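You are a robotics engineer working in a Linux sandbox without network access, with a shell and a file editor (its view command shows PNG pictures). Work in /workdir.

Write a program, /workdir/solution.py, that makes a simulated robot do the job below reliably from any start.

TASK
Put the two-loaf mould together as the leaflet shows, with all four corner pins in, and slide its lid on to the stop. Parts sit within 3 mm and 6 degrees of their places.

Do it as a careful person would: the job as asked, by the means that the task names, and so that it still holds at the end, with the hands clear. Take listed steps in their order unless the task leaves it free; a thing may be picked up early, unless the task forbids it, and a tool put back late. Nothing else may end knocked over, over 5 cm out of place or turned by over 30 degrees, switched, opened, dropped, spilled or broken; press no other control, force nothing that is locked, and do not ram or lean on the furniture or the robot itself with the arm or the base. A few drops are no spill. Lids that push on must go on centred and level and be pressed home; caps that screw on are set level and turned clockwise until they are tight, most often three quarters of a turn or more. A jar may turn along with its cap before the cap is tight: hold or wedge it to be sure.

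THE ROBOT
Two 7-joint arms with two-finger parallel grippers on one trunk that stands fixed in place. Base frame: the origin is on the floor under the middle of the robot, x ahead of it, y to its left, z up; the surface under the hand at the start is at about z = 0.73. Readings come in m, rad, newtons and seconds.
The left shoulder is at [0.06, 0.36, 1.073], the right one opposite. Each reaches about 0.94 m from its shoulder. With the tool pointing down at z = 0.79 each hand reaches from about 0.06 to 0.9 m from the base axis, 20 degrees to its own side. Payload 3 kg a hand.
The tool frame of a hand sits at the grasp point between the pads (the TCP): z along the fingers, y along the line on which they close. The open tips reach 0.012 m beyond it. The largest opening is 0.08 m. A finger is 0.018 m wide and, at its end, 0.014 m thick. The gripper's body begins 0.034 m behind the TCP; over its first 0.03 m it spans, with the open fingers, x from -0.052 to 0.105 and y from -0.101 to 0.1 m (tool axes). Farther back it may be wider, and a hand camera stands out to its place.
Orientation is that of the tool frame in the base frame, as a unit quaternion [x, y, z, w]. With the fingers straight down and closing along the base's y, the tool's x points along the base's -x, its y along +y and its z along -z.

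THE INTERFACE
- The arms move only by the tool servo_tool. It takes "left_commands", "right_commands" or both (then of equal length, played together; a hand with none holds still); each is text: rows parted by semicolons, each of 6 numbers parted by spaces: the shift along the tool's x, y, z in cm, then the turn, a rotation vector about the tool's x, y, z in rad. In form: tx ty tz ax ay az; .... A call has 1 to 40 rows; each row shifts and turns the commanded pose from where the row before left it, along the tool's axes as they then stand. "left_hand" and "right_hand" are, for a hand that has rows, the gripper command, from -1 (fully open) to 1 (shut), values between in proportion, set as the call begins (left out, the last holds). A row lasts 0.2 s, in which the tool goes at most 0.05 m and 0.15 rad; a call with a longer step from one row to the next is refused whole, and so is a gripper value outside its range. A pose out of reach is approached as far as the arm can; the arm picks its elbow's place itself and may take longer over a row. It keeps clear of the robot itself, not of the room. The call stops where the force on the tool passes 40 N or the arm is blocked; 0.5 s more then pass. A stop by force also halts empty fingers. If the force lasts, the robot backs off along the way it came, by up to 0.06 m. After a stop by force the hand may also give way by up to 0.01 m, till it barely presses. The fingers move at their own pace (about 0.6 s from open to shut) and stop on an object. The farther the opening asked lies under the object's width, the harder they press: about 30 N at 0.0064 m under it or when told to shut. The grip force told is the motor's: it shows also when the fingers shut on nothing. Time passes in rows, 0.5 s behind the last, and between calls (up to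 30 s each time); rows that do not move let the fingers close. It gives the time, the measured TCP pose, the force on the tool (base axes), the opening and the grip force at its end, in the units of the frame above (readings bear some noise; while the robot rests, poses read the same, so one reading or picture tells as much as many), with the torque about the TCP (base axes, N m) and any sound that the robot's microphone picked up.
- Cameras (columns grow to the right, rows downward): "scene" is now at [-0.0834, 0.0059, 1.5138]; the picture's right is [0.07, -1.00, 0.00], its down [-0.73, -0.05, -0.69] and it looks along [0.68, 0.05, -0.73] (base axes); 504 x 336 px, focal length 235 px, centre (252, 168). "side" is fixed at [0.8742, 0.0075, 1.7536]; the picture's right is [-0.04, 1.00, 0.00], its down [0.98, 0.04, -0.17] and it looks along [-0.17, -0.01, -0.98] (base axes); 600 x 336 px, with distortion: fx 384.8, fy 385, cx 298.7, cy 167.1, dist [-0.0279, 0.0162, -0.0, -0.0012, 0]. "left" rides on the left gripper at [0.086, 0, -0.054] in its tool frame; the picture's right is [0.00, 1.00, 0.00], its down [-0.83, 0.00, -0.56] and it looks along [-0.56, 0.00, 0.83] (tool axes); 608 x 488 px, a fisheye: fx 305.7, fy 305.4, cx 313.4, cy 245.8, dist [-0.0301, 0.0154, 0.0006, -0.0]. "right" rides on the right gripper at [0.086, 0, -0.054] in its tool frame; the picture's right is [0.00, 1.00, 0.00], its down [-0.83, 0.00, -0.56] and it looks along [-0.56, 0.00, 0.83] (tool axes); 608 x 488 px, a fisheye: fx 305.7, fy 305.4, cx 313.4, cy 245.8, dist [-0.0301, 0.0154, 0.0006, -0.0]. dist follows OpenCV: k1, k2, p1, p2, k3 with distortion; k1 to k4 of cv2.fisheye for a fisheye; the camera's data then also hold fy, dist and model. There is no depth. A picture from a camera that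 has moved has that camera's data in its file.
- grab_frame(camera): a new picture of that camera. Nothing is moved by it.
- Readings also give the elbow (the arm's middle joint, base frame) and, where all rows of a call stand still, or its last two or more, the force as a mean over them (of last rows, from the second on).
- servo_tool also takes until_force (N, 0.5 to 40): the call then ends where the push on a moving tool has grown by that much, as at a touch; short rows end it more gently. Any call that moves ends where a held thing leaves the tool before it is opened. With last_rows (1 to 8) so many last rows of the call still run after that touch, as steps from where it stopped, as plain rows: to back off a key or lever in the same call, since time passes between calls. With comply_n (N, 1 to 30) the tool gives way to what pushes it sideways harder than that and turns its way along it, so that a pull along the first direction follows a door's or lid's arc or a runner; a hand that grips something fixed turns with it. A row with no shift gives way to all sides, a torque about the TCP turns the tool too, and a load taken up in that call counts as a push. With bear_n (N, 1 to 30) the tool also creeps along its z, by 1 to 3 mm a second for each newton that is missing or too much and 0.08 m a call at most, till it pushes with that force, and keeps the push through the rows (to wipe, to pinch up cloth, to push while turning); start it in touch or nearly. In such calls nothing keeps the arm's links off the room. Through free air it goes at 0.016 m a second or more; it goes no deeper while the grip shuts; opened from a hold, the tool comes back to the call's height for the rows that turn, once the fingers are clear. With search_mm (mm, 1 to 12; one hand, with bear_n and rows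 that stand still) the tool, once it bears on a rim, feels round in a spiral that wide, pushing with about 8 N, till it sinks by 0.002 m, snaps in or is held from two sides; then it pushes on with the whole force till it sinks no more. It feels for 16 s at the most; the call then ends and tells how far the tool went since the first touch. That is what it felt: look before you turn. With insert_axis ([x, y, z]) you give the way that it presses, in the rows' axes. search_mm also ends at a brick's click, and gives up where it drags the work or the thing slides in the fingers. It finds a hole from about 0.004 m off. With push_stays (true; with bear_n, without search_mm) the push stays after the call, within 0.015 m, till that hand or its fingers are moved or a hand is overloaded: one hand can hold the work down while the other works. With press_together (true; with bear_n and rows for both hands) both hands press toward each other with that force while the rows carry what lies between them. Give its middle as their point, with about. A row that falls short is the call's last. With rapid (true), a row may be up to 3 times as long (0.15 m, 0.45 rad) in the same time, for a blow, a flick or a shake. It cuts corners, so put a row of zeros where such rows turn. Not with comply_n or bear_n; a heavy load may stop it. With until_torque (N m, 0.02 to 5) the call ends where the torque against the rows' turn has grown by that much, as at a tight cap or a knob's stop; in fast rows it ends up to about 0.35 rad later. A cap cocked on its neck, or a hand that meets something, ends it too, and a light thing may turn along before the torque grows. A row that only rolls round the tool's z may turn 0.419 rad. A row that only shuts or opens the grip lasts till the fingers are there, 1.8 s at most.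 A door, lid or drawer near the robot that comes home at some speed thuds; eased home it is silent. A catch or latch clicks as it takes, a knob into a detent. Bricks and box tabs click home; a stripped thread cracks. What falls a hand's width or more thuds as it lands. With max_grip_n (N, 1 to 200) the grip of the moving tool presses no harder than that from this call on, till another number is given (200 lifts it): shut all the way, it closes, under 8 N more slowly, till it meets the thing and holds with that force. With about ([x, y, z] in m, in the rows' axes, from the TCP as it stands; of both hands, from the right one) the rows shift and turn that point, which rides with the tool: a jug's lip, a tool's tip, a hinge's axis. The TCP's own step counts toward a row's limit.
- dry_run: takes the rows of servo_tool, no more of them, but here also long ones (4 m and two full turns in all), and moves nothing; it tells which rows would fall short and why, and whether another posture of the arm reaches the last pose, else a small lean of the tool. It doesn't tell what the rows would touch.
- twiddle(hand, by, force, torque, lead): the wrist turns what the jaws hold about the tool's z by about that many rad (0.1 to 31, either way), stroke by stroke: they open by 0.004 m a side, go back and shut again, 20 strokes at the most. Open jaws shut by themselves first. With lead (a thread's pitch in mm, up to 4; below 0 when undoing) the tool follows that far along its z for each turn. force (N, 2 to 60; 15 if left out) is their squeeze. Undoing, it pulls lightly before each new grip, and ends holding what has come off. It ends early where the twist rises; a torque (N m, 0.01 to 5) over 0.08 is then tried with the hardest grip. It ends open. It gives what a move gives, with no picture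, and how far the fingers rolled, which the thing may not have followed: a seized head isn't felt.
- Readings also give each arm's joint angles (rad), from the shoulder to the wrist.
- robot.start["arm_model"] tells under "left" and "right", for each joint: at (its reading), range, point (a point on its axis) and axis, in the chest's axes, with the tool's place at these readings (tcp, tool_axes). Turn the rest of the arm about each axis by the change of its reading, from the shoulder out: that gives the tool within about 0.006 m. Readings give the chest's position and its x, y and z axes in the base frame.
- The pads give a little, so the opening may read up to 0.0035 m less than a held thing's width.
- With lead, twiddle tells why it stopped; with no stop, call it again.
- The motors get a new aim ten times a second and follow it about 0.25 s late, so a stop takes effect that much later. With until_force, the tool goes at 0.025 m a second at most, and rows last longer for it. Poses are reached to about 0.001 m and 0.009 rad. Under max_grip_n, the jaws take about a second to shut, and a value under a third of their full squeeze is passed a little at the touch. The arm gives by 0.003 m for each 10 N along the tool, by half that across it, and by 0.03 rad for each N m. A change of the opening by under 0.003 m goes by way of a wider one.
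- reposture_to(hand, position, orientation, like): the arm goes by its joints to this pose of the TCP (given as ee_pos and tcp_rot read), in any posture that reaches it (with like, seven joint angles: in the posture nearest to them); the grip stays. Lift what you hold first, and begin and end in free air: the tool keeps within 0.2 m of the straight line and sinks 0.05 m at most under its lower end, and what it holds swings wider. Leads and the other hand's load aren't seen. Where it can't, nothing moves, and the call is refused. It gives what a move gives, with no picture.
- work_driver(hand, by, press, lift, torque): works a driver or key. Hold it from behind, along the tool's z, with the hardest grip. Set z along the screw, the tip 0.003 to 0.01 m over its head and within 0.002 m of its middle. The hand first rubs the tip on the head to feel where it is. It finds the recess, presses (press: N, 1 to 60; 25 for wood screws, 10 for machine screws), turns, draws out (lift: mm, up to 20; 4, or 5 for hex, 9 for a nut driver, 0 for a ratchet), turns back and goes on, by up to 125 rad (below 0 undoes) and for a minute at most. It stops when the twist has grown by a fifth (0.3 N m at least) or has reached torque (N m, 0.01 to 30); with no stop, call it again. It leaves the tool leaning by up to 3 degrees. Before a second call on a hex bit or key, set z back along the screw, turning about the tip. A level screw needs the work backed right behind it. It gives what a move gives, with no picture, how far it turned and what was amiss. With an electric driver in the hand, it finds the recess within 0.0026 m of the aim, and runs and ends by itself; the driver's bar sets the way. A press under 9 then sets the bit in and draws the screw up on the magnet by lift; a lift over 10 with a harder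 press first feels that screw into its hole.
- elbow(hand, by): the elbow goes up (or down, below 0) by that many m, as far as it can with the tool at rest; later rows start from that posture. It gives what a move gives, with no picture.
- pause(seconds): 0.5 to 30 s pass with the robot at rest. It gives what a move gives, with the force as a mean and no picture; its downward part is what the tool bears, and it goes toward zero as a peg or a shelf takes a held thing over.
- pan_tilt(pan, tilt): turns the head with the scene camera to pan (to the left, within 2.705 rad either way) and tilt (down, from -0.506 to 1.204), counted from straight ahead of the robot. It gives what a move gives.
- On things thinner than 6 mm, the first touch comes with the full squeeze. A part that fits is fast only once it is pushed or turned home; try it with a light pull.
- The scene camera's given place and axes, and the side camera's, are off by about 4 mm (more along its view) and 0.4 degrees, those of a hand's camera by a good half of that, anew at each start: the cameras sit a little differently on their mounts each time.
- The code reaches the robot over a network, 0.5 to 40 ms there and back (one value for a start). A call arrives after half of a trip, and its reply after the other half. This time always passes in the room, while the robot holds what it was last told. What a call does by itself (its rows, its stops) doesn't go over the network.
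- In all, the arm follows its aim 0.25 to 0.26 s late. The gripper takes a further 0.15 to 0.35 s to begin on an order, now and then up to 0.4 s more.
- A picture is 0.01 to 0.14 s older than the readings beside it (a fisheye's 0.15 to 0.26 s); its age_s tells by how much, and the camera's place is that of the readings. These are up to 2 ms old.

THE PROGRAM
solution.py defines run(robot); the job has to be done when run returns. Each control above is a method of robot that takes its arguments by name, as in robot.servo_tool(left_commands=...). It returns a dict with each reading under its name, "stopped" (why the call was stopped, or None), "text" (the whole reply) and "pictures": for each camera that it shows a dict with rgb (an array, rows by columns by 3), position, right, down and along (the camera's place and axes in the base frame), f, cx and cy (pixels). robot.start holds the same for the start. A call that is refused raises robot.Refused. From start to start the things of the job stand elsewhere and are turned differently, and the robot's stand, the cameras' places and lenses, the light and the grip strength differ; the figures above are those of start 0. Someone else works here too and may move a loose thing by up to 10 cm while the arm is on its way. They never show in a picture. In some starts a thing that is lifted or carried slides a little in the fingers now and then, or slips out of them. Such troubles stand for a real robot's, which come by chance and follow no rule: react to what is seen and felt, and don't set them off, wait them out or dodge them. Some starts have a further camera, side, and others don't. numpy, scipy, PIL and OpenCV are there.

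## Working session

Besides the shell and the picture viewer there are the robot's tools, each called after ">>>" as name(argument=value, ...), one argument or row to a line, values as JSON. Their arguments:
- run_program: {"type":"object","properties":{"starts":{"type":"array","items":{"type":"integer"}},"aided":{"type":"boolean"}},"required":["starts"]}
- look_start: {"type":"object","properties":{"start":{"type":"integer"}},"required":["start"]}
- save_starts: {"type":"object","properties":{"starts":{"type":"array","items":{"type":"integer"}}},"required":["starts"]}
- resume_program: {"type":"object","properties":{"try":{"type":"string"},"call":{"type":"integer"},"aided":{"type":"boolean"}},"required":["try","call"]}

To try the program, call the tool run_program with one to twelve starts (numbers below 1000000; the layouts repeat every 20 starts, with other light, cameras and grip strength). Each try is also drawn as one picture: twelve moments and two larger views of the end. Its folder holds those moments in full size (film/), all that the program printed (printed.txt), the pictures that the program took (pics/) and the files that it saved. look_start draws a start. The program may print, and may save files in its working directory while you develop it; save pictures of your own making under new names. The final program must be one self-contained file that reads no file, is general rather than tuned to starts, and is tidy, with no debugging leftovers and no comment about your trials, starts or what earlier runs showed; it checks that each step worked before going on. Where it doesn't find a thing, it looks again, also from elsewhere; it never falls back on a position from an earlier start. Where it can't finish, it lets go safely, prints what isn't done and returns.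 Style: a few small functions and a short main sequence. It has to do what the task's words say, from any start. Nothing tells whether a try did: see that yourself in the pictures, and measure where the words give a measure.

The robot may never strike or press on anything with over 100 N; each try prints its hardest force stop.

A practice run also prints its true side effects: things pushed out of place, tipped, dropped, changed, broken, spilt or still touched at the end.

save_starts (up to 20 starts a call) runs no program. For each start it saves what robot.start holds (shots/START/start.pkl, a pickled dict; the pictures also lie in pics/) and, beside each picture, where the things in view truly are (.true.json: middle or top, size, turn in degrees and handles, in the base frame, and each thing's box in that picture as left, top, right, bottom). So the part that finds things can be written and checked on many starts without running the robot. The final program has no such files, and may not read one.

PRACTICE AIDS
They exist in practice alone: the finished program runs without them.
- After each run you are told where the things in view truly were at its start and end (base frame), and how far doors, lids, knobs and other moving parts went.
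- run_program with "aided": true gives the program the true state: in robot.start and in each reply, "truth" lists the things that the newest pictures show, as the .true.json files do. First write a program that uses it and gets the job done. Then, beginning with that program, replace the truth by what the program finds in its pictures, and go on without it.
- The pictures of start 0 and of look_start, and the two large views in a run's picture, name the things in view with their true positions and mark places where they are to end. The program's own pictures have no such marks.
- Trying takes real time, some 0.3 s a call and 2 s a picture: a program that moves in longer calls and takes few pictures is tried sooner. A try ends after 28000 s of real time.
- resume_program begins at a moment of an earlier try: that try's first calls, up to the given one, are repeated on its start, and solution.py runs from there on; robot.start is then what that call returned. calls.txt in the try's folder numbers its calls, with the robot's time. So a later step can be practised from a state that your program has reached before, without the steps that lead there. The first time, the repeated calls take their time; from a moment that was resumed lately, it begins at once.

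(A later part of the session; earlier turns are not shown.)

>>> run_program(
  starts=[1,3,7,10,15,17],
  aided=true,
)

```text
start 1: the program ran to its end; ended at 639 s after 361 calls; force stops 0; side effects: none; picture: runs/024_start1/film.png
truly, at the start (base frame, m): black mould base middle [0.842, -0.077, 0.738], turned -89.0 degrees; black sliding lid middle [0.662, -0.105, 0.747], turned -100.0 degrees; long mould side middle [0.75, 0.218, 0.776], turned -8.0 degrees; short mould end middle [0.647, 0.162, 0.775], turned -8.0 degrees; long mould side middle [0.756, 0.262, 0.776], turned -8.0 degrees; short mould end middle [0.833, 0.136, 0.775], turned -8.0 degrees; copper divider middle [0.741, 0.157, 0.769], turned -8.0 degrees; brass corner pin middle [0.679, -0.285, 0.771], turned -107.0 degrees; brass corner pin middle [0.722, -0.298, 0.771], turned -107.0 degrees; brass corner pin middle [0.765, -0.311, 0.771], turned -107.0 degrees; brass corner pin middle [0.808, -0.324, 0.771], turned -107.0 degrees; red press bar middle [0.75, 0.338, 0.76], turned 0.0 degrees; grey clamp plate middle [0.75, 0.406, 0.76], turned 0.0 degrees; pin holder middle [0.744, -0.304, 0.752], turned -17.0 degrees; slotted holder middle [0.747, 0.201, 0.745], turned -8.0 degrees; white nozzle middle [0.657, 0.48, 0.75], turned -90.0 degrees
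truly, at the end (base frame, m): black mould base middle [0.631, -0.049, 0.738], turned -90.0 degrees; black sliding lid middle [0.761, -0.051, 0.747], turned -90.0 degrees; long mould side middle [0.67, -0.05, 0.776], turned 90.0 degrees; short mould end middle [0.63, 0.064, 0.775], turned 180.0 degrees; long mould side middle [0.591, -0.05, 0.776], turned -90.0 degrees; short mould end middle [0.63, -0.163, 0.775], turned -1.0 degrees; copper divider middle [0.741, 0.157, 0.769], turned -8.0 degrees; brass corner pin middle [0.665, 0.067, 0.77], turned -45.0 degrees; brass corner pin middle [0.703, -0.177, 0.751], turned -100.0 degrees; brass corner pin middle [0.711, -0.22, 0.738], turned -106.0 degrees; brass corner pin middle [0.808, -0.324, 0.771], turned -106.0 degrees; white nozzle middle [0.657, 0.48, 0.75], turned -90.0 degrees; white nozzle middle [0.657, 0.535, 0.75], turned -90.0 degrees; grey clamp plate middle [0.75, 0.406, 0.76], turned 0.0 degrees; red press bar middle [0.75, 0.338, 0.76], turned 0.0 degrees; pin holder middle [0.743, -0.304, 0.752], turned -16.0 degrees

start 3: the program ran to its end; ended at 875 s after 519 calls; force stops 0; side effects: none; picture: runs/024_start3/film.png
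truly, at the start (base frame, m): black mould base middle [0.804, -0.099, 0.738], turned -92.0 degrees; black sliding lid middle [0.655, -0.069, 0.747], turned -94.0 degrees; long mould side middle [0.817, 0.228, 0.776], turned 5.0 degrees; short mould end middle [0.729, 0.15, 0.775], turned 5.0 degrees; long mould side middle [0.813, 0.272, 0.776], turned 5.0 degrees; short mould end middle [0.916, 0.166, 0.775], turned 5.0 degrees; copper divider middle [0.822, 0.166, 0.769], turned 5.0 degrees; brass corner pin middle [0.659, -0.301, 0.771], turned -86.0 degrees; brass corner pin middle [0.704, -0.298, 0.771], turned -86.0 degrees; brass corner pin middle [0.749, -0.295, 0.771], turned -86.0 degrees; brass corner pin middle [0.794, -0.292, 0.771], turned -86.0 degrees; pin holder middle [0.726, -0.297, 0.752], turned 4.0 degrees; red press bar middle [0.75, 0.338, 0.76], turned 0.0 degrees; grey clamp plate middle [0.75, 0.406, 0.76], turned 0.0 degrees
truly, at the end (base frame, m): black mould base middle [0.632, -0.038, 0.738], turned -90.0 degrees; black sliding lid middle [0.762, -0.037, 0.747], turned -90.0 degrees; long mould side middle [0.671, -0.038, 0.776], turned 90.0 degrees; short mould end middle [0.632, 0.076, 0.775], turned -180.0 degrees; long mould side middle [0.593, -0.038, 0.776], turned -90.0 degrees; short mould end middle [0.632, -0.151, 0.775], turned 0.0 degrees; copper divider middle [0.822, 0.167, 0.769], turned 5.0 degrees; brass corner pin middle [0.666, 0.08, 0.77], turned 105.0 degrees; brass corner pin middle [0.598, 0.08, 0.77], turned -135.0 degrees; brass corner pin middle [0.759, -0.25, 0.738], turned -62.0 degrees; brass corner pin middle [0.767, -0.274, 0.809], turned -73.0 degrees; white nozzle middle [0.657, 0.48, 0.75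], turned -90.0 degrees; white nozzle middle [0.657, 0.535, 0.75], turned -90.0 degrees; grey clamp plate middle [0.75, 0.406, 0.76], turned 0.0 degrees; red press bar middle [0.75, 0.338, 0.76], turned 0.0 degrees; pin holder middle [0.725, -0.297, 0.752], turned 5.0 degrees

start 7: the program ran to its end; ended at 728 s after 444 calls; force stops 0; side effects: mould pin3 on the floor; picture: runs/024_start7/film.png
truly, at the start (base frame, m): black mould base middle [0.855, -0.076, 0.738], turned -105.0 degrees; black sliding lid middle [0.669, -0.114, 0.747], turned -104.0 degrees; long mould side middle [0.739, 0.22, 0.776], turned -3.0 degrees; short mould end middle [0.642, 0.154, 0.775], turned -3.0 degrees; long mould side middle [0.741, 0.264, 0.776], turned -3.0 degrees; short mould end middle [0.83, 0.146, 0.775], turned -3.0 degrees; copper divider middle [0.736, 0.158, 0.769], turned -3.0 degrees; brass corner pin middle [0.61, -0.294, 0.771], turned -87.0 degrees; brass corner pin middle [0.655, -0.291, 0.771], turned -87.0 degrees; brass corner pin middle [0.7, -0.289, 0.771], turned -87.0 degrees; brass corner pin middle [0.745, -0.286, 0.771], turned -87.0 degrees; slotted holder middle [0.738, 0.203, 0.745], turned -3.0 degrees; red press bar middle [0.75, 0.338, 0.76], turned 0.0 degrees; pin holder middle [0.677, -0.29, 0.752], turned 3.0 degrees; grey clamp plate middle [0.75, 0.406, 0.76], turned 0.0 degrees; white nozzle middle [0.657, 0.48, 0.75], turned -90.0 degrees
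truly, at the end (base frame, m): black mould base middle [0.632, -0.032, 0.738], turned -90.0 degrees; black sliding lid middle [0.765, -0.032, 0.747], turned -90.0 degrees; long mould side middle [0.671, -0.032, 0.776], turned 90.0 degrees; short mould end middle [0.632, 0.082, 0.775], turned -180.0 degrees; long mould side middle [0.593, -0.032, 0.776], turned -90.0 degrees; short mould end middle [0.631, -0.145, 0.775], turned -1.0 degrees; copper divider middle [0.736, 0.16, 0.769], turned -3.0 degrees; brass corner pin middle [0.667, 0.086, 0.77], turned -78.0 degrees; brass corner pin middle [0.599, 0.086, 0.77], turned 4.0 degrees; brass corner pin middle [0.67, -1.123, 0.008], turned 157.0 degrees; brass corner pin middle [0.685, -0.204, 0.738], turned 165.0 degrees; white nozzle middle [0.657, 0.48, 0.75], turned -90.0 degrees; pin holder middle [0.678, -0.291, 0.752], turned 4.0 degrees; white nozzle middle [0.657, 0.535, 0.75], turned -90.0 degrees; grey clamp plate middle [0.75, 0.406, 0.76], turned 0.0 degrees; red press bar middle [0.75, 0.338, 0.76], turned 0.0 degrees

start 10: the program ran to its end; ended at 556 s after 341 calls; force stops 0; side effects: none; picture: runs/024_start10/film.png
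truly, at the start (base frame, m): black mould base middle [0.815, -0.081, 0.738], turned -97.0 degrees; black sliding lid middle [0.647, -0.115, 0.747], turned -94.0 degrees; long mould side middle [0.811, 0.193, 0.776], turned 5.0 degrees; short mould end middle [0.723, 0.116, 0.775], turned 5.0 degrees; long mould side middle [0.808, 0.237, 0.776], turned 5.0 degrees; short mould end middle [0.911, 0.131, 0.775], turned 5.0 degrees; copper divider middle [0.816, 0.131, 0.769], turned 5.0 degrees; brass corner pin middle [0.621, -0.279, 0.771], turned -102.0 degrees; brass corner pin middle [0.665, -0.288, 0.771], turned -102.0 degrees; brass corner pin middle [0.709, -0.297, 0.771], turned -102.0 degrees; brass corner pin middle [0.753, -0.306, 0.771], turned -102.0 degrees; pin holder middle [0.687, -0.292, 0.752], turned -12.0 degrees; white nozzle middle [0.657, 0.535, 0.75], turned -90.0 degrees; white nozzle middle [0.657, 0.48, 0.75], turned -90.0 degrees; steel barrel middle [0.78, 0.925, 0.776], turned -90.0 degrees; brass thumb nut middle [0.765, 0.48, 0.75], turned -90.0 degrees
truly, at the end (base frame, m): black mould base middle [0.631, -0.066, 0.738], turned -90.0 degrees; black sliding lid middle [0.76, -0.067, 0.747], turned -90.0 degrees; long mould side middle [0.67, -0.066, 0.776], turned 90.0 degrees; short mould end middle [0.632, 0.047, 0.775], turned 180.0 degrees; long mould side middle [0.592, -0.065, 0.776], turned -90.0 degrees; short mould end middle [0.631, -0.179, 0.775], turned 0.0 degrees; copper divider middle [0.816, 0.132, 0.769], turned 4.0 degrees; brass corner pin middle [0.665, 0.051, 0.77], turned 42.0 degrees; brass corner pin middle [0.643, -0.211, 0.738], turned 91.0 degrees; brass corner pin middle [0.598, 0.052, 0.77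], turned -1.0 degrees; brass corner pin middle [0.754, -0.306, 0.771], turned -101.0 degrees; white nozzle middle [0.657, 0.48, 0.75], turned -90.0 degrees; white nozzle middle [0.657, 0.535, 0.75], turned -90.0 degrees; pin holder middle [0.688, -0.293, 0.752], turned -11.0 degrees; grey clamp plate middle [0.75, 0.406, 0.76], turned 0.0 degrees; red press bar middle [0.75, 0.338, 0.76], turned 0.0 degrees

start 15: the program ran to its end; ended at 762 s after 461 calls; force stops 0; side effects: mould pin1 on the floor; picture: runs/024_start15/film.png
truly, at the start (base frame, m): black mould base middle [0.809, -0.083, 0.738], turned -84.0 degrees; black sliding lid middle [0.641, -0.051, 0.747], turned -83.0 degrees; long mould side middle [0.787, 0.203, 0.776], turned -7.0 degrees; short mould end middle [0.685, 0.145, 0.775], turned -7.0 degrees; long mould side middle [0.793, 0.247, 0.776], turned -7.0 degrees; short mould end middle [0.872, 0.122, 0.775], turned -7.0 degrees; copper divider middle [0.78, 0.142, 0.769], turned -7.0 degrees; brass corner pin middle [0.679, -0.328, 0.771], turned -74.0 degrees; brass corner pin middle [0.722, -0.316, 0.771], turned -74.0 degrees; brass corner pin middle [0.766, -0.304, 0.771], turned -74.0 degrees; brass corner pin middle [0.809, -0.292, 0.771], turned -74.0 degrees; red press bar middle [0.75, 0.338, 0.76], turned 0.0 degrees; grey clamp plate middle [0.75, 0.406, 0.76], turned 0.0 degrees; white nozzle middle [0.657, 0.48, 0.75], turned -90.0 degrees; slotted holder middle [0.785, 0.186, 0.745], turned -7.0 degrees; ribbed drying board middle [0.75, 0.44, 0.742], turned -90.0 degrees
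truly, at the end (base frame, m): black mould base middle [0.632, -0.063, 0.738], turned -90.0 degrees; black sliding lid middle [0.762, -0.064, 0.747], turned -90.0 degrees; long mould side middle [0.671, -0.064, 0.776], turned 90.0 degrees; short mould end middle [0.632, 0.05, 0.775], turned 180.0 degrees; long mould side middle [0.593, -0.063, 0.776], turned -90.0 degrees; short mould end middle [0.631, -0.177, 0.775], turned -1.0 degrees; copper divider middle [0.78, 0.142, 0.769], turned -7.0 degrees; brass corner pin middle [0.987, -1.08, 0.008], turned -147.0 degrees; brass corner pin middle [0.599, 0.054, 0.77], turned 8.0 degrees; brass corner pin middle [0.666, -0.181, 0.77], turned -45.0 degrees; brass corner pin middle [0.797, -0.198, 0.738], turned 54.0 degrees; white nozzle middle [0.657, 0.48, 0.75], turned -90.0 degrees; white nozzle middle [0.657, 0.535, 0.75], turned -90.0 degrees; grey clamp plate middle [0.75, 0.406, 0.76], turned 0.0 degrees; red press bar middle [0.75, 0.338, 0.76], turned 0.0 degrees; pin holder middle [0.744, -0.31, 0.752], turned 15.0 degrees

start 17: the program ran to its end; ended at 429 s after 260 calls; force stops 0; side effects: none; picture: runs/024_start17/film.png
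truly, at the start (base frame, m): black mould base middle [0.83, -0.083, 0.738], turned -89.0 degrees; black sliding lid middle [0.632, -0.04, 0.747], turned -94.0 degrees; long mould side middle [0.753, 0.22, 0.776], turned -7.0 degrees; short mould end middle [0.651, 0.162, 0.775], turned -7.0 degrees; long mould side middle [0.759, 0.263, 0.776], turned -7.0 degrees; short mould end middle [0.838, 0.138, 0.775], turned -7.0 degrees; copper divider middle [0.746, 0.158, 0.769], turned -7.0 degrees; brass corner pin middle [0.672, -0.327, 0.771], turned -92.0 degrees; brass corner pin middle [0.717, -0.329, 0.771], turned -92.0 degrees; brass corner pin middle [0.762, -0.331, 0.771], turned -92.0 degrees; brass corner pin middle [0.807, -0.332, 0.771], turned -92.0 degrees; pin holder middle [0.74, -0.33, 0.752], turned -2.0 degrees; slotted holder middle [0.751, 0.203, 0.745], turned -7.0 degrees; red press bar middle [0.75, 0.338, 0.76], turned 0.0 degrees; grey clamp plate middle [0.75, 0.406, 0.76], turned 0.0 degrees; white nozzle middle [0.657, 0.48, 0.75], turned -90.0 degrees
truly, at the end (base frame, m): black mould base middle [0.634, -0.051, 0.738], turned -90.0 degrees; black sliding lid middle [0.765, -0.053, 0.747], turned -90.0 degrees; long mould side middle [0.673, -0.052, 0.776], turned 90.0 degrees; short mould end middle [0.634, 0.062, 0.775], turned 180.0 degrees; long mould side middle [0.594, -0.052, 0.776], turned -90.0 degrees; short mould end middle [0.634, -0.165, 0.775], turned 0.0 degrees; copper divider middle [0.746, 0.158, 0.769], turned -7.0 degrees; brass corner pin middle [0.64, -0.196, 0.738], turned 112.0 degrees; brass corner pin middle [0.742, -0.171, 0.738], turned 82.0 degrees; brass corner pin middle [0.822, -0.217, 0.738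], turned 20.0 degrees; brass corner pin middle [0.807, -0.332, 0.771], turned -92.0 degrees; white nozzle middle [0.657, 0.48, 0.75], turned -90.0 degrees; white nozzle middle [0.657, 0.535, 0.75], turned -90.0 degrees; grey clamp plate middle [0.75, 0.406, 0.76], turned 0.0 degrees; red press bar middle [0.75, 0.338, 0.76], turned 0.0 degrees; pin holder middle [0.74, -0.331, 0.752], turned -2.0 degrees
```

```bash
cd /workdir && ls && wc -l src/* && grep -n -E 'RES|!T|TRUE brass' runs/024*/printed.txt | cut -c1-220 | head -120
```

```text
__pycache__
build.sh
cal0.py
cal1.py
cal_s0.npy
dev.py
ev.sh
exp.py
fit0.py
g.py
g2.py
hooks.py
hyp.py
hyp2.py
hyp3.py
ik.py
lib0.py
lib1.py
mc.py
mc2.py
mc3.py
mc4.py
mkstate.py
mont.py
ms.py
o.png
o.py
p.sh
pics
res.py
runs
s0fit.pkl
s7fit.pkl
shapecal.py
shapefit.py
shots
slips.py
solution.py
src
src_012
src_015
src_018
src_020
src_021pre
start0
state.py
sub.py
surv.py
t.py
t2.py
truth.py
ts.py
v
vis0.py
z.py
   65 src/a_geom.py
  103 src/b_shapes.py
  214 src/c_vision.py
  110 src/d_rig.py
  177 src/e_bench.py
  368 src/f_job.py
 1037 total
runs/024_start1/printed.txt:65:      TRUE brass thumb nut [765. 480. 750.] yaw -90.0 tilt 0
runs/024_start1/printed.txt:101:RES in near side
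runs/024_start1/printed.txt:139:RES in far side
runs/024_start1/printed.txt:189:RES in left end
runs/024_start1/printed.txt:241:RES in right end
runs/024_start1/printed.txt:256:RES dropped pin 1 [ 673.5 -149.2]
runs/024_start1/printed.txt:257:  !TROUBLE dropped
runs/024_start1/printed.txt:264:      TRUE brass corner pin [ 545. -216.  738.] yaw 113.0 tilt 90
runs/024_start1/printed.txt:314:  RES room 15.6 [0. 0. 0.]
runs/024_start1/printed.txt:335:  !TROUBLE the fingers met something on their way to the pin 1
runs/024_start1/printed.txt:351:  RES room 15.6 [ 0.  0. -0.]
runs/024_start1/printed.txt:388:  !TROUBLE the right hand was stopped on its way
runs/024_start1/printed.txt:414:  RES room 15.6 [-0.  0.  0.]
runs/024_start1/printed.txt:428:      TRUE brass corner pin [ 657. -280.  844.] yaw 73.0 tilt 90
runs/024_start1/printed.txt:448:      TRUE brass corner pin [ 658. -279.  783.] yaw 73.0 tilt 90
runs/024_start1/printed.txt:465:      TRUE brass corner pin [ 679. -282.  831.] yaw -153.0 tilt 1
runs/024_start1/printed.txt:485:      TRUE brass corner pin [ 677. -285.  771.] yaw -152.0 tilt 0
runs/024_start1/printed.txt:500:      TRUE brass corner pin [665.  67. 830.] yaw -46.0 tilt 1
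runs/024_start1/printed.txt:520:      TRUE brass corner pin [665.  67. 770.] yaw -45.0 tilt 1
runs/024_start1/printed.txt:524:RES in pin 1
runs/024_start1/printed.txt:537:RES dropped pin 2 [ 678.9 -174.4]
runs/024_start1/printed.txt:538:  !TROUBLE dropped
runs/024_start1/printed.txt:545:      TRUE brass corner pin [ 703. -177.  751.] yaw -100.0 tilt 116
runs/024_start1/printed.txt:590:  !TROUBLE the pin 2 lies where the hand cannot take it
runs/024_start1/printed.txt:600:  !TROUBLE the pin 2 lies where the hand cannot take it
runs/024_start1/printed.txt:609:  !TROUBLE the pin 2 lies where the hand cannot take it
runs/024_start1/printed.txt:619:  !TROUBLE the pin 2 lies where the hand cannot take it
runs/024_start1/printed.txt:629:  !TROUBLE the pin 2 lies where the hand cannot take it
runs/024_start1/printed.txt:630:RES FAILED pin 2 the pin 2 lies where the hand cannot take it
runs/024_start1/printed.txt:644:RES dropped pin 3 [ 697.8 -216.4]
runs/024_start1/printed.txt:645:  !TROUBLE dropped
runs/024_start1/printed.txt:652:      TRUE brass corner pin [ 711. -220.  738.] yaw -106.0 tilt 90
runs/024_start1/printed.txt:676:  !TROUBLE the pin holder was not found
runs/024_start1/printed.txt:677:RES FAILED pin 3 the pin holder was not found
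runs/024_start10/printed.txt:67:      TRUE brass thumb nut [830. 480. 750.] yaw -90.0 tilt 0
runs/024_start10/printed.txt:111:RES in near side
runs/024_start10/printed.txt:153:RES in far side
runs/024_start10/printed.txt:203:RES in left end
runs/024_start10/printed.txt:246:RES in right end
runs/024_start10/printed.txt:263:RES dropped pin 1 [ 628.3 -204.2]
runs/024_start10/printed.txt:264:  !TROUBLE dropped
runs/024_start10/printed.txt:271:      TRUE brass corner pin [ 596. -242.  738.] yaw 106.0 tilt 90
runs/024_start10/printed.txt:319:  RES room 68 [20.  0. 90.]
runs/024_start10/printed.txt:333:      TRUE brass corner pin [ 597. -271.  843.] yaw -106.0 tilt 90
runs/024_start10/printed.txt:363:      TRUE brass corner pin [ 594. -278.  783.] yaw -101.0 tilt 90
runs/024_start10/printed.txt:382:      TRUE brass corner pin [ 622. -280.  832.] yaw -61.0 tilt 0
runs/024_start10/printed.txt:404:      TRUE brass corner pin [ 622. -280.  771.] yaw -61.0 tilt 0
runs/024_start10/printed.txt:421:      TRUE brass corner pin [664.  51. 832.] yaw 42.0 tilt 0
runs/024_start10/printed.txt:442:      TRUE brass corner pin [666.  51. 770.] yaw 41.0 tilt 1
runs/024_start10/printed.txt:446:RES in pin 1
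runs/024_start10/printed.txt:460:RES dropped pin 2 [ 656.8 -238.6]
runs/024_start10/printed.txt:461:  !TROUBLE dropped
runs/024_start10/printed.txt:468:      TRUE brass corner pin [ 643. -211.  738.] yaw 91.0 tilt 90
runs/024_start10/printed.txt:512:      TRUE brass corner pin [599.  53. 828.] yaw 0.0 tilt 0
runs/024_start10/printed.txt:535:      TRUE brass corner pin [598.  52. 770.] yaw -1.0 tilt 1
runs/024_start10/printed.txt:539:RES in pin 2
runs/024_start10/printed.txt:587:  !TROUBLE the pin holder was not found
runs/024_start10/printed.txt:629:  !TROUBLE the pin holder was not found
runs/024_start10/printed.txt:630:RES FAILED pin 3 the pin holder was not found
runs/024_start15/printed.txt:67:      TRUE brass thumb nut [765. 480. 750.] yaw -90.0 tilt 0
runs/024_start15/printed.txt:105:RES in near side
runs/024_start15/printed.txt:150:RES in far side
runs/024_start15/printed.txt:196:RES in left end
runs/024_start15/printed.txt:238:RES in right end
runs/024_start15/printed.txt:256:RES dropped pin 1 [ 678.3 -309.2]
runs/024_start15/printed.txt:257:  !TROUBLE dropped
runs/024_start15/printed.txt:264:      TRUE brass corner pin [  987. -1080.     8.] yaw -147.0 tilt 90
runs/024_start15/printed.txt:327:  !TROUBLE the pin 1 is lost
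runs/024_start15/printed.txt:328:RES FAILED pin 1 the pin 1 is lost
runs/024_start15/printed.txt:342:RES dropped pin 2 [ 699.2 -246.4]
runs/024_start15/printed.txt:343:  !TROUBLE dropped
runs/024_start15/printed.txt:350:      TRUE brass corner pin [ 886. -207.  738.] yaw -178.0 tilt 90
runs/024_start15/printed.txt:390:  RES room 68 [ 20.    -4.   -87.75]
runs/024_start15/printed.txt:409:      TRUE brass corner pin [ 654. -333.  842.] yaw 104.0 tilt 90
runs/024_start15/printed.txt:437:      TRUE brass corner pin [ 656. -337.  783.] yaw -75.0 tilt 90
runs/024_start15/printed.txt:455:      TRUE brass corner pin [ 679. -328.  832.] yaw -66.0 tilt 0
runs/024_start15/printed.txt:474:      TRUE brass corner pin [ 679. -328.  771.] yaw -66.0 tilt 0
runs/024_start15/printed.txt:489:      TRUE brass corner pin [598.  54. 829.] yaw 9.0 tilt 0
runs/024_start15/printed.txt:512:      TRUE brass corner pin [599.  54. 770.] yaw 8.0 tilt 1
runs/024_start15/printed.txt:516:RES in pin 2
runs/024_start15/printed.txt:531:RES dropped pin 3 [ 719.7 -246.4]
runs/024_start15/printed.txt:532:  !TROUBLE dropped
runs/024_start15/printed.txt:539:      TRUE brass corner pin [ 679. -252.  738.] yaw -83.0 tilt 90
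runs/024_start15/printed.txt:574:  RES room 5.8 [ 36.   0. -45.]
runs/024_start15/printed.txt:588:      TRUE brass corner pin [ 660. -333.  843.] yaw 106.0 tilt 90
runs/024_start15/printed.txt:596:      TRUE brass corner pin [ 652. -310.  975.] yaw -89.0 tilt 90
runs/024_start15/printed.txt:603:      TRUE brass corner pin [ 583. -240.  975.] yaw -89.0 tilt 90
runs/024_start15/printed.txt:610:      TRUE brass corner pin [ 582. -379.  975.] yaw -90.0 tilt 90
runs/024_start15/printed.txt:638:      TRUE brass corner pin [ 659. -333.  783.] yaw 106.0 tilt 90
runs/024_start15/printed.txt:657:      TRUE brass corner pin [ 679. -329.  833.] yaw -121.0 tilt 0
runs/024_start15/printed.txt:676:      TRUE brass corner pin [ 678. -327.  771.] yaw -121.0 tilt 0
runs/024_start15/printed.txt:691:      TRUE brass corner pin [ 667. -182.  830.] yaw -46.0 tilt 0
runs/024_start15/printed.txt:713:      TRUE brass corner pin [ 666. -181.  770.] yaw -45.0 tilt 1
runs/024_start15/printed.txt:717:RES in pin 3
runs/024_start15/printed.txt:731:RES dropped pin 4 [ 772.8 -272.5]
runs/024_start15/printed.txt:732:  !TROUBLE dropped
runs/024_start15/printed.txt:739:      TRUE brass corner pin [ 797. -198.  738.] yaw 54.0 tilt 90
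runs/024_start15/printed.txt:841:  !TROUBLE the right hand did not get to the pin holder
runs/024_start15/printed.txt:842:RES FAILED pin 4 the right hand did not get to the pin holder
runs/024_start17/printed.txt:76:      TRUE brass thumb nut [765. 480. 750.] yaw -90.0 tilt 0
runs/024_start17/printed.txt:110:RES in near side
runs/024_start17/printed.txt:148:RES in far side
runs/024_start17/printed.txt:197:RES in left end
runs/024_start17/printed.txt:249:RES in right end
runs/024_start17/printed.txt:264:RES dropped pin 1 [ 672.1 -278.4]
runs/024_start17/printed.txt:265:  !TROUBLE dropped
runs/024_start17/printed.txt:272:      TRUE brass corner pin [ 640. -196.  738.] yaw 112.0 tilt 90
runs/024_start17/printed.txt:313:  !TROUBLE the pin 1 lies where the hand cannot take it
runs/024_start17/printed.txt:323:  !TROUBLE the pin 1 lies where the hand cannot take it
runs/024_start17/printed.txt:333:  !TROUBLE the pin 1 lies where the hand cannot take it
runs/024_start17/printed.txt:343:  !TROUBLE the pin 1 lies where the hand cannot take it
runs/024_start17/printed.txt:352:  !TROUBLE the pin 1 lies where the hand cannot take it
runs/024_start17/printed.txt:353:RES FAILED pin 1 the pin 1 lies where the hand cannot take it
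runs/024_start17/printed.txt:366:RES dropped pin 2 [ 704.3 -287.2]
runs/024_start17/printed.txt:367:  !TROUBLE dropped
runs/024_start17/printed.txt:374:      TRUE brass corner pin [ 742. -171.  738.] yaw 82.0 tilt 90
runs/024_start17/printed.txt:415:  !TROUBLE the pin 2 lies where the hand cannot take it
runs/024_start17/printed.txt:426:  !TROUBLE the pin 2 lies where the hand cannot take it
runs/024_start17/printed.txt:436:  !TROUBLE the pin 2 lies where the hand cannot take it
runs/024_start17/printed.txt:446:  !TROUBLE the pin 2 lies where the hand cannot take it
```

```bash
cd /workdir && cat src/a_geom.py src/b_shapes.py src/c_vision.py
```

```text
"""Assembles the two-loaf mould and slides its lid on.

Things are found and measured by fitting the edges of their shapes to the pictures of the hand cameras. The base is
drawn to where the hands reach all of it; then each part is picked, measured in the fingers, put in and looked at.
Lengths are in mm, angles in degrees, and poses are 4 x 4 matrices.
"""
from contextlib import suppress
from itertools import product

import cv2
import numpy as np
from scipy.spatial.transform import Rotation

TABLE = 730.0
HANDS = ('left', 'right')
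UP = np.array([0.0, 0.0, 1.0])


# ---------------------------------------------------------------- poses

def frame(x=0.0, y=0.0, z=0.0, yaw=0.0, pitch=0.0, roll=0.0):
    pose = np.eye(4)
    pose[:3, :3] = Rotation.from_euler('ZYX', [yaw, pitch, roll], degrees=True).as_matrix()
    pose[:3, 3] = x, y, z
    return pose


def twist(step):
    """Pose of a small shift (mm) and rotation vector (degrees)."""
    pose = np.eye(4)
    pose[:3, :3] = cv2.Rodrigues(np.radians(step[3:]))[0]
    pose[:3, 3] = step[:3]
    return pose


def untwist(pose):
    return np.r_[pose[:3, 3], Rotation.from_matrix(pose[:3, :3]).as_rotvec(degrees=True)]


def inv(pose):
    return np.linalg.inv(pose)


def carry(pose, points):
    return np.asarray(points, float) @ pose[:3, :3].T + pose[:3, 3]


def shifted(pose, by):
    pose = pose.copy()
    pose[:3, 3] += by
    return pose


def distance(a, b, level=False):
    return np.linalg.norm((a - b)[:2 if level else 3, 3])


def yaw_of(pose):
    return np.degrees(np.arctan2(pose[1, 0], pose[0, 0]))


def wrap(angle, period=360.0):
    return (angle + period / 2) % period - period / 2


# ---------------------------------------------------------------- shapes

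def box(x0, x1, y0, y1, z0, z1):
    return [[min(x0, x1), min(y0, y1), min(z0, z1)], [max(x0, x1), max(y0, y1), max(z0, z1)]]


def inside(boxes, points):
    points = points[:, None]
    return ((points > boxes[:, 0]) & (points < boxes[:, 1])).all(2).any(1)


def box_edges(boxes, spacing):
    """Samples of the outer edges of a union of boxes: point, tangent, two face normals, dark side."""
    axes, rows = np.eye(3), []
    for low, high in boxes:
        for k in range(3):
            i, j, length = (k + 1) % 3, (k + 2) % 3, high[k] - low[k]
            count = int(np.ceil(length / spacing))
            for a in (-1, 1):
                for b in (-1, 1):
                    for t in (np.arange(count) + 0.5) / count:
                        point = (low + high + (high - low) * (a * axes[i] + b * axes[j])) / 2
                        point[k] = low[k] + t * length
                        rows.append([point, axes[k], a * axes[i], b * axes[j], np.zeros(3)])
    rows = np.array(rows)
    step = 0.3 * (rows[:, 2] - rows[:, 3])
    return rows[~inside(boxes, rows[:, 0] + step) & ~inside(boxes, rows[:, 0] - step)]


def rim(points, outward):
    """Samples of the rim of a dark opening in a level face."""
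    return np.array([[p, np.cross(UP, o), UP, UP, -np.asarray(o, float)] for p, o in zip(points, outward)])


def hole(x, y, z, radius):
    outward = [(np.cos(a), np.sin(a), 0) for a in np.arange(8) * np.pi / 4]
    return rim((x, y, z) + radius * np.array(outward), outward)


def slot(x, y, z, half_x, half_y):
    def spread(half):
        return np.linspace(2.5 - half, half - 2.5, int(half / 4) + 1)
    return np.concatenate(
        [rim([(x + t, y + s * half_y, z)], [(0, s, 0)]) for s in (-1, 1) for t in spread(half_x)]
        + [rim([(x + s * half_x, y + t, z)], [(s, 0, 0)]) for s in (-1, 1) for t in spread(half_y)])


def rod(radius, z0, z1):
    """Samples of an upright round rod, of which only the outline shows."""
    def outward(angle):
        return np.array([np.cos(angle), np.sin(angle), 0])
    half = np.pi / 16
    return np.array([[radius * outward(a) + z * UP, UP, outward(a - half), outward(a + half), 0 * UP]
                     for a in np.arange(16) * 2 * half for z in np.arange(z0, z1, 2.0)])


def collar(radius, z, face):
    """Samples of the round edge of a rod's upper (face 1) or lower (face -1) end."""
    outward = [np.array([np.cos(a), np.sin(a), 0]) for a in np.arange(20) * np.pi / 10]
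    return np.array([[radius * o + z * UP, np.cross(UP, o), o, face * UP, 0 * UP] for o in outward])


def border(start, end, dark):
    """Samples of a straight border with its dark side toward dark."""
    along = np.subtract(end, start) / np.linalg.norm(np.subtract(end, start))
    return np.array([[point, along, UP, UP, dark] for point in np.linspace(start, end, 6)])


class Shape:
    """A rigid body as boxes, with the edges by which it is found in a picture; blank boxes only hide things."""

    def __init__(self, boxes, extra=(), spacing=8.0, blank=()):
        self.boxes = np.array([*boxes, *blank], float)
        self.edges = np.concatenate([box_edges(np.array(boxes, float), spacing), *extra] if boxes else extra)
        self.top = self.edges[:, 0, 2].max()


BOTH = (-1, 1)
BASE = Shape([box(-131, 131, -56, 56, -16, -0.3)],
             [slot(0, 44.1 * s, -0.7, 81.2, 2.4) for s in BOTH] + [slot(100 * s, 0, -0.7, 2.55, 20.7) for s in BOTH]
             + [hole(117.2 * s, 34 * t, -0.7, 3.6) for s in BOTH for t in BOTH])
SIDE = Shape([box(-104, 104, -2, 2, 0, 70.2), box(-80.3, 80.3, -2, 2, -10, 0), box(-99.7, 99.7, -9.1, -2, 67.5, 70.2)]
             + [box(103 * s, 128 * s, -2, 19, 0, 14) for s in BOTH],
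             [hole(117.2 * s, 10, 14, 4.6) for s in BOTH], spacing=6, blank=[box(-7, 7, 2, 7.5, 0, 66.5)])
END = Shape([box(-41.5, 41.5, -2, 2, 0, 70), box(-19, 19, -2, 2, -10, 0), box(-41.5, 41.5, -28, -2, 14.8, 28)],
            [hole(34 * s, -17.2, 28, 4.2) for s in BOTH], spacing=4)
DIVIDER = Shape([box(-41, 41, -2, 2, 0, 68)], spacing=4)
LID = Shape([box(-107.5, 107.5, -57.5, 57.5, 0, 3), box(104.5, 107.5, -54.5, 54.5, -7, 0),
             box(-21.3, 21.3, -8.6, 8.6, 3, 25.5)]
            + [box(-107.5, 107.5, 54.5 * s, 57.5 * s, -8, 0) for s in BOTH], spacing=6)
PIN = Shape([], [rod(7.8, 2, 27), collar(7.8, 28.5, 1), collar(7.5, 0.5, -1), rod(2.9, -32, -1)],
            blank=[box(-6, 6, -6, 6, 0, 28), box(-2, 2, -2, 2, -38, 0)])
LAID = frame(14, 0, 0, 90, 0, -90)      # a pin on its side, from the middle of its head: z up, x toward the shank
LYING_PIN = Shape([], [PIN.edges @ LAID[:3, :3].T + np.outer([1, 0, 0, 0, 0], LAID[:3, 3])],
                  blank=[box(-14, 14, -6, 6, -6, 6), box(14, 52, -2, 2, -2, 2)])
PADS = Shape([], [border((-9, 49.1 * s, -7.5), (-9, 49.4 * s, 3.5), (0, -s, 0)) for s in BOTH]
             + [border((-7.5, 49.2 * s, 5.4), (7.5, 49.2 * s, 5.4), (0, -s, 0)) for s in BOTH]
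             + [border((9, 41.5 * s, 6.1), (9, 47 * s, 6.1), (-1, 0, 0)) for s in BOTH]
             + [border((-9, 41.5 * s, -9.2), (-9, 47 * s, -9.2), (0, 0, 1)) for s in BOTH])
RACK = Shape([box(-145, 145, -77.5, 77.5, 0, 15)])
BLOCK = Shape([box(-89.7, 89.7, -29.7, 29.7, 0, 44.8)])


# ---------------------------------------------------------------- pictures

class Body:
    """A thing with its pose in the frame of what bears it: another body, a hand (by name) or the room (None)."""

    def __init__(self, name, shape=None, pose=None, bearer=None):
        self.name, self.shape, self.pose, self.bearer = name, shape, pose, bearer

    def place(self, tools=None):
        if self.bearer is None:
            return self.pose
        return (tools[self.bearer] if self.bearer in HANDS else self.bearer.place(tools)) @ self.pose

    def known(self):
        return self.bearer.known() if isinstance(self.bearer, Body) else self.pose is not None


def hand_boxes(opening):
    """The gripper in its upright frame: body, front block, wrist and fingers; the camera comes last."""
    gap = opening / 2
    return np.array([box(-33, 33, -103, 103, 34, 100), box(30, 53, -16, 16, 36, 80), box(-50, 50, -50, 50, 100, 260)]
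                    + [box(-10, 10, s * (gap - 1), s * (gap + 16), -13, 10) for s in BOTH]
                    + [box(-12, 12, s * (gap + 8), s * (gap + 28), 10, 36) for s in BOTH]
                    + [box(-106, -30, -14, 14, 42, 85)], float)


def blocked(boxes, eye, points):
    """Whether the boxes hide the points from the eye."""
    with np.errstate(divide='ignore', invalid='ignore'):
        t = (boxes[None] - eye) / (points - eye)[:, None, None]
    near, far = t.min(2).max(2), t.max(2).min(2)
    return ((near < far) & (far > 0) & (near < 1)).any(1)


def camera_pose(picture):
    pose = frame(*np.array(picture['position']) * 1000)
    pose[:3, :3] = Rotation.from_matrix(np.column_stack([picture[k] for k in ('right', 'down', 'along')])).as_matrix()
    return pose


class View:
    """A picture of a hand camera, with the state of the hands when it was taken."""

    def __init__(self, hand, picture, mount, tools, openings):
        self.hand, self.mount, self.tools, self.openings = hand, mount, tools, openings
        self.focal = np.array([picture['f'], picture['fy']])
        self.centre = np.array([picture['cx'], picture['cy']])
        self.dist = picture['dist']
        self.rgb = cv2.GaussianBlur(picture['rgb'].astype(np.float32), (0, 0), 0.7)

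    @property
    def pose(self):
        return self.mount.place(self.tools)

    def project(self, points):
        q = carry(inv(self.pose), points)
        radius = np.hypot(q[..., 0], q[..., 1]) + 1e-9
        angle = np.arctan2(radius, q[..., 2])
        square, (k1, k2, k3, k4) = angle * angle, self.dist
        bent = angle * (1 + square * (k1 + square * (k2 + square * (k3 + square * k4))))
        return q[..., :2] * (bent / radius)[..., None] * self.focal + self.centre

    def framed(self, pixels):
        size = np.array(self.rgb.shape[1::-1])
        return (((pixels > 5) & (pixels < size - 6)).all(-1)
                & (np.linalg.norm((pixels - self.centre) / self.focal, axis=-1) < 1.02))

    def sample(self, pixels):
        flat = pixels.reshape(len(pixels), -1, 2).astype(np.float32)
        return cv2.remap(self.rgb, flat, None, cv2.INTER_CUBIC).reshape(*pixels.shape[:-1], 3)

    def brass(self, points):
        """Which points have the colour of the pins."""
        colours = self.sample(self.project(points))
        return colours[..., :2].min(-1) - colours[..., 2] > 0.13 * (colours.sum(-1) + 30)

    def sees(self, points, bodies, anywhere=False):
        """Which points are hidden by no body and, unless anywhere, lie in the picture and behind no hand."""
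        eye, seen = self.pose[:3, 3], points[:, 2] > TABLE - 1
        solids = [(b.place(self.tools), b.shape.boxes) for b in bodies if b.known()]
        if not anywhere:
            solids += [(self.tools[h], hand_boxes(self.openings[h])[:-1 if h == self.hand else None]) for h in HANDS]
            seen &= self.framed(self.project(points))
        for pose, boxes in solids:
            seen[seen] = ~blocked(boxes, carry(inv(pose), eye), carry(inv(pose), points[seen]))
        return seen

    def edges(self, body, bodies, anywhere=False):
        """The body's edge samples that this picture shows."""
        pose, edges = body.place(self.tools), body.shape.edges
        if body.shape is PADS:
            return edges
        sight = carry(inv(pose), self.pose[:3, 3]) - edges[:, 0]
        sight /= np.linalg.norm(sight, axis=1)[:, None]
        faces = np.einsum('nki,ni->nk', edges[:, 2:4], sight)
        smooth = abs((edges[:, 2] * edges[:, 3]).sum(1) - 0.9) < 0.09
        facing = np.where(smooth, faces.prod(1) < 0, faces.max(1) > 0.05)
        across = abs((edges[:, 1] * sight).sum(1)) < 0.97
        lifted = edges[:, 0] + 1.2 * (edges[:, 2] + edges[:, 3] + edges[:, 4])
        return edges[facing & across & self.sees(carry(pose, lifted), bodies, anywhere)]

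    def crossings(self, pose, edges):
        """Pixels of edge samples, their normals (a pixel or 0.5 mm long), and whether those point to a dark side."""
        points = carry(pose, edges[:, 0])
        pixels = self.project(points)
        length = np.maximum(0.5 * self.focal[0] / np.linalg.norm(points - self.pose[:3, 3], axis=1), 1)
        along = self.project(carry(pose, edges[:, 0] + 0.1 * edges[:, 1])) - pixels
        normals = along[:, ::-1] * (-1, 1) / (np.linalg.norm(along, axis=1)[:, None] + 1e-9)
        dark = np.sign(((self.project(carry(pose, edges[:, 0] + 0.1 * edges[:, 4])) - pixels) * normals).sum(1))
        return pixels, normals * np.where(dark < 0, -length, length)[:, None], dark != 0

    def contrast(self, pixels, normals, dark, reach):
        """Offsets along the normals, and the picture's edge strength at each of them."""
        offsets = np.arange(-reach - 1, reach + 1.01, 0.5)
        line = pixels[:, None] + offsets[:, None] * normals[:, None]
        along = normals[:, None, ::-1] * (1, -1)
        colours = sum(self.sample(line + k * along) for k in (-1, 0, 1)) / 3
        drop = colours[:, :-2] - colours[:, 2:]
        strength = np.where(dark[:, None], np.maximum(drop.mean(2), 0), np.sqrt((drop ** 2).mean(2)))
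        return offsets[1:-1], strength

    def match(self, pose, edges, reach):
        """For each edge sample the picture's edge nearby: its pixel, the normal and a weight."""
        pixels, normals, dark = self.crossings(pose, edges)
        offsets, strength = self.contrast(pixels, normals, dark, reach)
        before, here, after = strength[:, :-2], strength[:, 1:-1], strength[:, 2:]
        merit = np.sqrt(here) * ((here >= before) & (here > after)) / (1 + (offsets[1:-1] / reach) ** 2)
        best = np.arange(len(pixels)), merit.argmax(1)
        before, here, after = before[best], here[best], after[best]
        fine = 0.25 * (after - before) / np.maximum(2 * here - before - after, 1e-6)
        weight = np.clip((here - 1.5) / 5, 0, 1) * (merit[best] > 0)
        pixels = pixels + (offsets[1:-1][best[1]] + np.clip(fine, -0.3, 0.3))[:, None] * normals
        return pixels, normals / (normals ** 2).sum(1)[:, None], weight


def fit(views, targets, bodies, slack, reaches=(5, 3, 2, 2)):
    """Moves the bodies (or camera mounts) in slack, each within its six tolerances, till the targets' edges lie on
    the pictures' edges. Returns the share of the lengthwise or other edges that then agree, whichever is less."""
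    free = [(body, axis, value) for body, values in slack.items() for axis, value in enumerate(values) if value]
    origin = {body: body.pose for body in slack}
    firmness = np.array([1 / value for _, _, value in free])
    x = np.zeros(len(free))

    def misses(x):
        steps = {body: np.zeros(6) for body in slack}
        for (body, axis, _), value in zip(free, x):
            steps[body][axis] = value
        for body, step in steps.items():
            body.pose = twist(step) @ origin[body] if body.bearer in HANDS else origin[body] @ twist(step)
        return np.concatenate([((view.project(carry(body.place(view.tools), edges[:, 0])) - pixels) * normals).sum(1)
                               for view, body, edges, pixels, normals, _ in matches])

    for reach in reaches:
        shown = [(view, body, view.edges(body, bodies)) for view in views for body in targets]
        matches = [(view, body, edges, *view.match(body.place(view.tools), edges, reach))
                   for view, body, edges in shown if len(edges)]
        if not matches:
            return 0.0
        weight = np.concatenate([match[-1] for match in matches])
        miss = misses(x)
        slope = np.array([(misses(x + 0.01 * e) - miss) / 0.01 for e in np.eye(len(x))]).reshape(len(x), len(miss)).T
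        step = np.zeros(len(x))
        for scale in reach * np.array([1, 0.5, 0.35, 0.25, 0.25, 0.25]):
            trust = slope.T * weight / (1 + ((miss + slope @ step) / scale) ** 2) ** 2
            step = np.linalg.solve(trust @ slope + np.diag(firmness ** 2), -trust @ miss - firmness ** 2 * x)
        x = x + step
        miss = misses(x)
    agrees = (abs(miss) < 1.2) & (weight > 0.1)
    main = inv(targets[0].place(views[0].tools))
    along = np.concatenate([edges[:, 1] @ (main @ body.place(view.tools))[0, :3] for view, body, edges, *_ in matches])
    lengthwise, overall = abs(along) > 0.9, min(agrees.sum() / max(len(miss), 30), 0.6)
    return min((agrees[kind].sum() + 5 * overall) / (kind.sum() + 5) for kind in (lengthwise, ~lengthwise))


def grain(view, xs, ys, z):
    """The picture's edges as if they lay level at height z: per cell, their direction with the angle doubled."""
    pixels = view.project(np.stack(np.broadcast_arrays(xs[:, None], ys[None], z), -1))
    flat = np.log(np.maximum(view.sample(pixels), 0) + 25)
    gx, gy = (cv2.Sobel(flat, -1, *axis) / 8 for axis in ((0, 1), (1, 0)))
    field = np.stack([(gx * gx - gy * gy).mean(2), (2 * gx * gy).mean(2)], -1)
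    field /= ((gx * gx + gy * gy).mean(2) + 0.025 ** 2)[..., None]
    return cv2.GaussianBlur(field * view.framed(pixels)[..., None], (0, 0), 0.7)


def sweep(view, body, group, area, poses, count=4, cell=3.0):
    """The likeliest places of a body with all it bears, turned as in one of the poses, anywhere in the area."""
    (x0, x1, y0, y1), margin = area, 56
    xs, ys = (np.arange(low - margin * cell, high + margin * cell, cell) for low, high in ((x0, x1), (y0, y1)))
    size, fields, found, before = (len(xs) - 2 * margin, len(ys) - 2 * margin), {}, [], body.pose
    for pose in poses:
        middle = np.array([(x0 + x1) / 2, (y0 + y1) / 2, 0])
        body.pose = shifted(pose, middle)
        total, samples = np.zeros(size, np.float32), 0
        for member in group:
            place, edges = member.place(), view.edges(member, group, anywhere=True)
            along = edges[:, 1] @ place[:3, :3].T
            level = np.flatnonzero(abs(along[:, 2]) < 0.3)[::max(len(edges) // 80, 1)]
            for (x, y, z), (u, v, _) in zip(carry(place, edges[level, 0]) - middle, along[level]):
                z = 4 * round(z / 4)
                if z not in fields:
                    fields[z] = np.moveaxis(grain(view, xs, ys, z), -1, 0).astype(np.float32, order='C')
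                i, j = margin + round(x / cell), margin + round(y / cell)
                window = fields[z][:, i:i + size[0], j:j + size[1]]
                total += np.float32(v * v - u * u) * window[0] - np.float32(2 * u * v) * window[1]
            samples += len(level)
        i, j = np.unravel_index(total.argmax(), size)
        found.append((total[i, j] / max(samples, 1), shifted(pose, (x0 + i * cell, y0 + j * cell, 0))))
    body.pose, best = before, []
    for _, pose in sorted(found, key=lambda entry: -entry[0]):
        if all(np.linalg.norm(untwist(inv(other) @ pose)) > 8 for other in best):
            best.append(pose)
    return best[:count]
```

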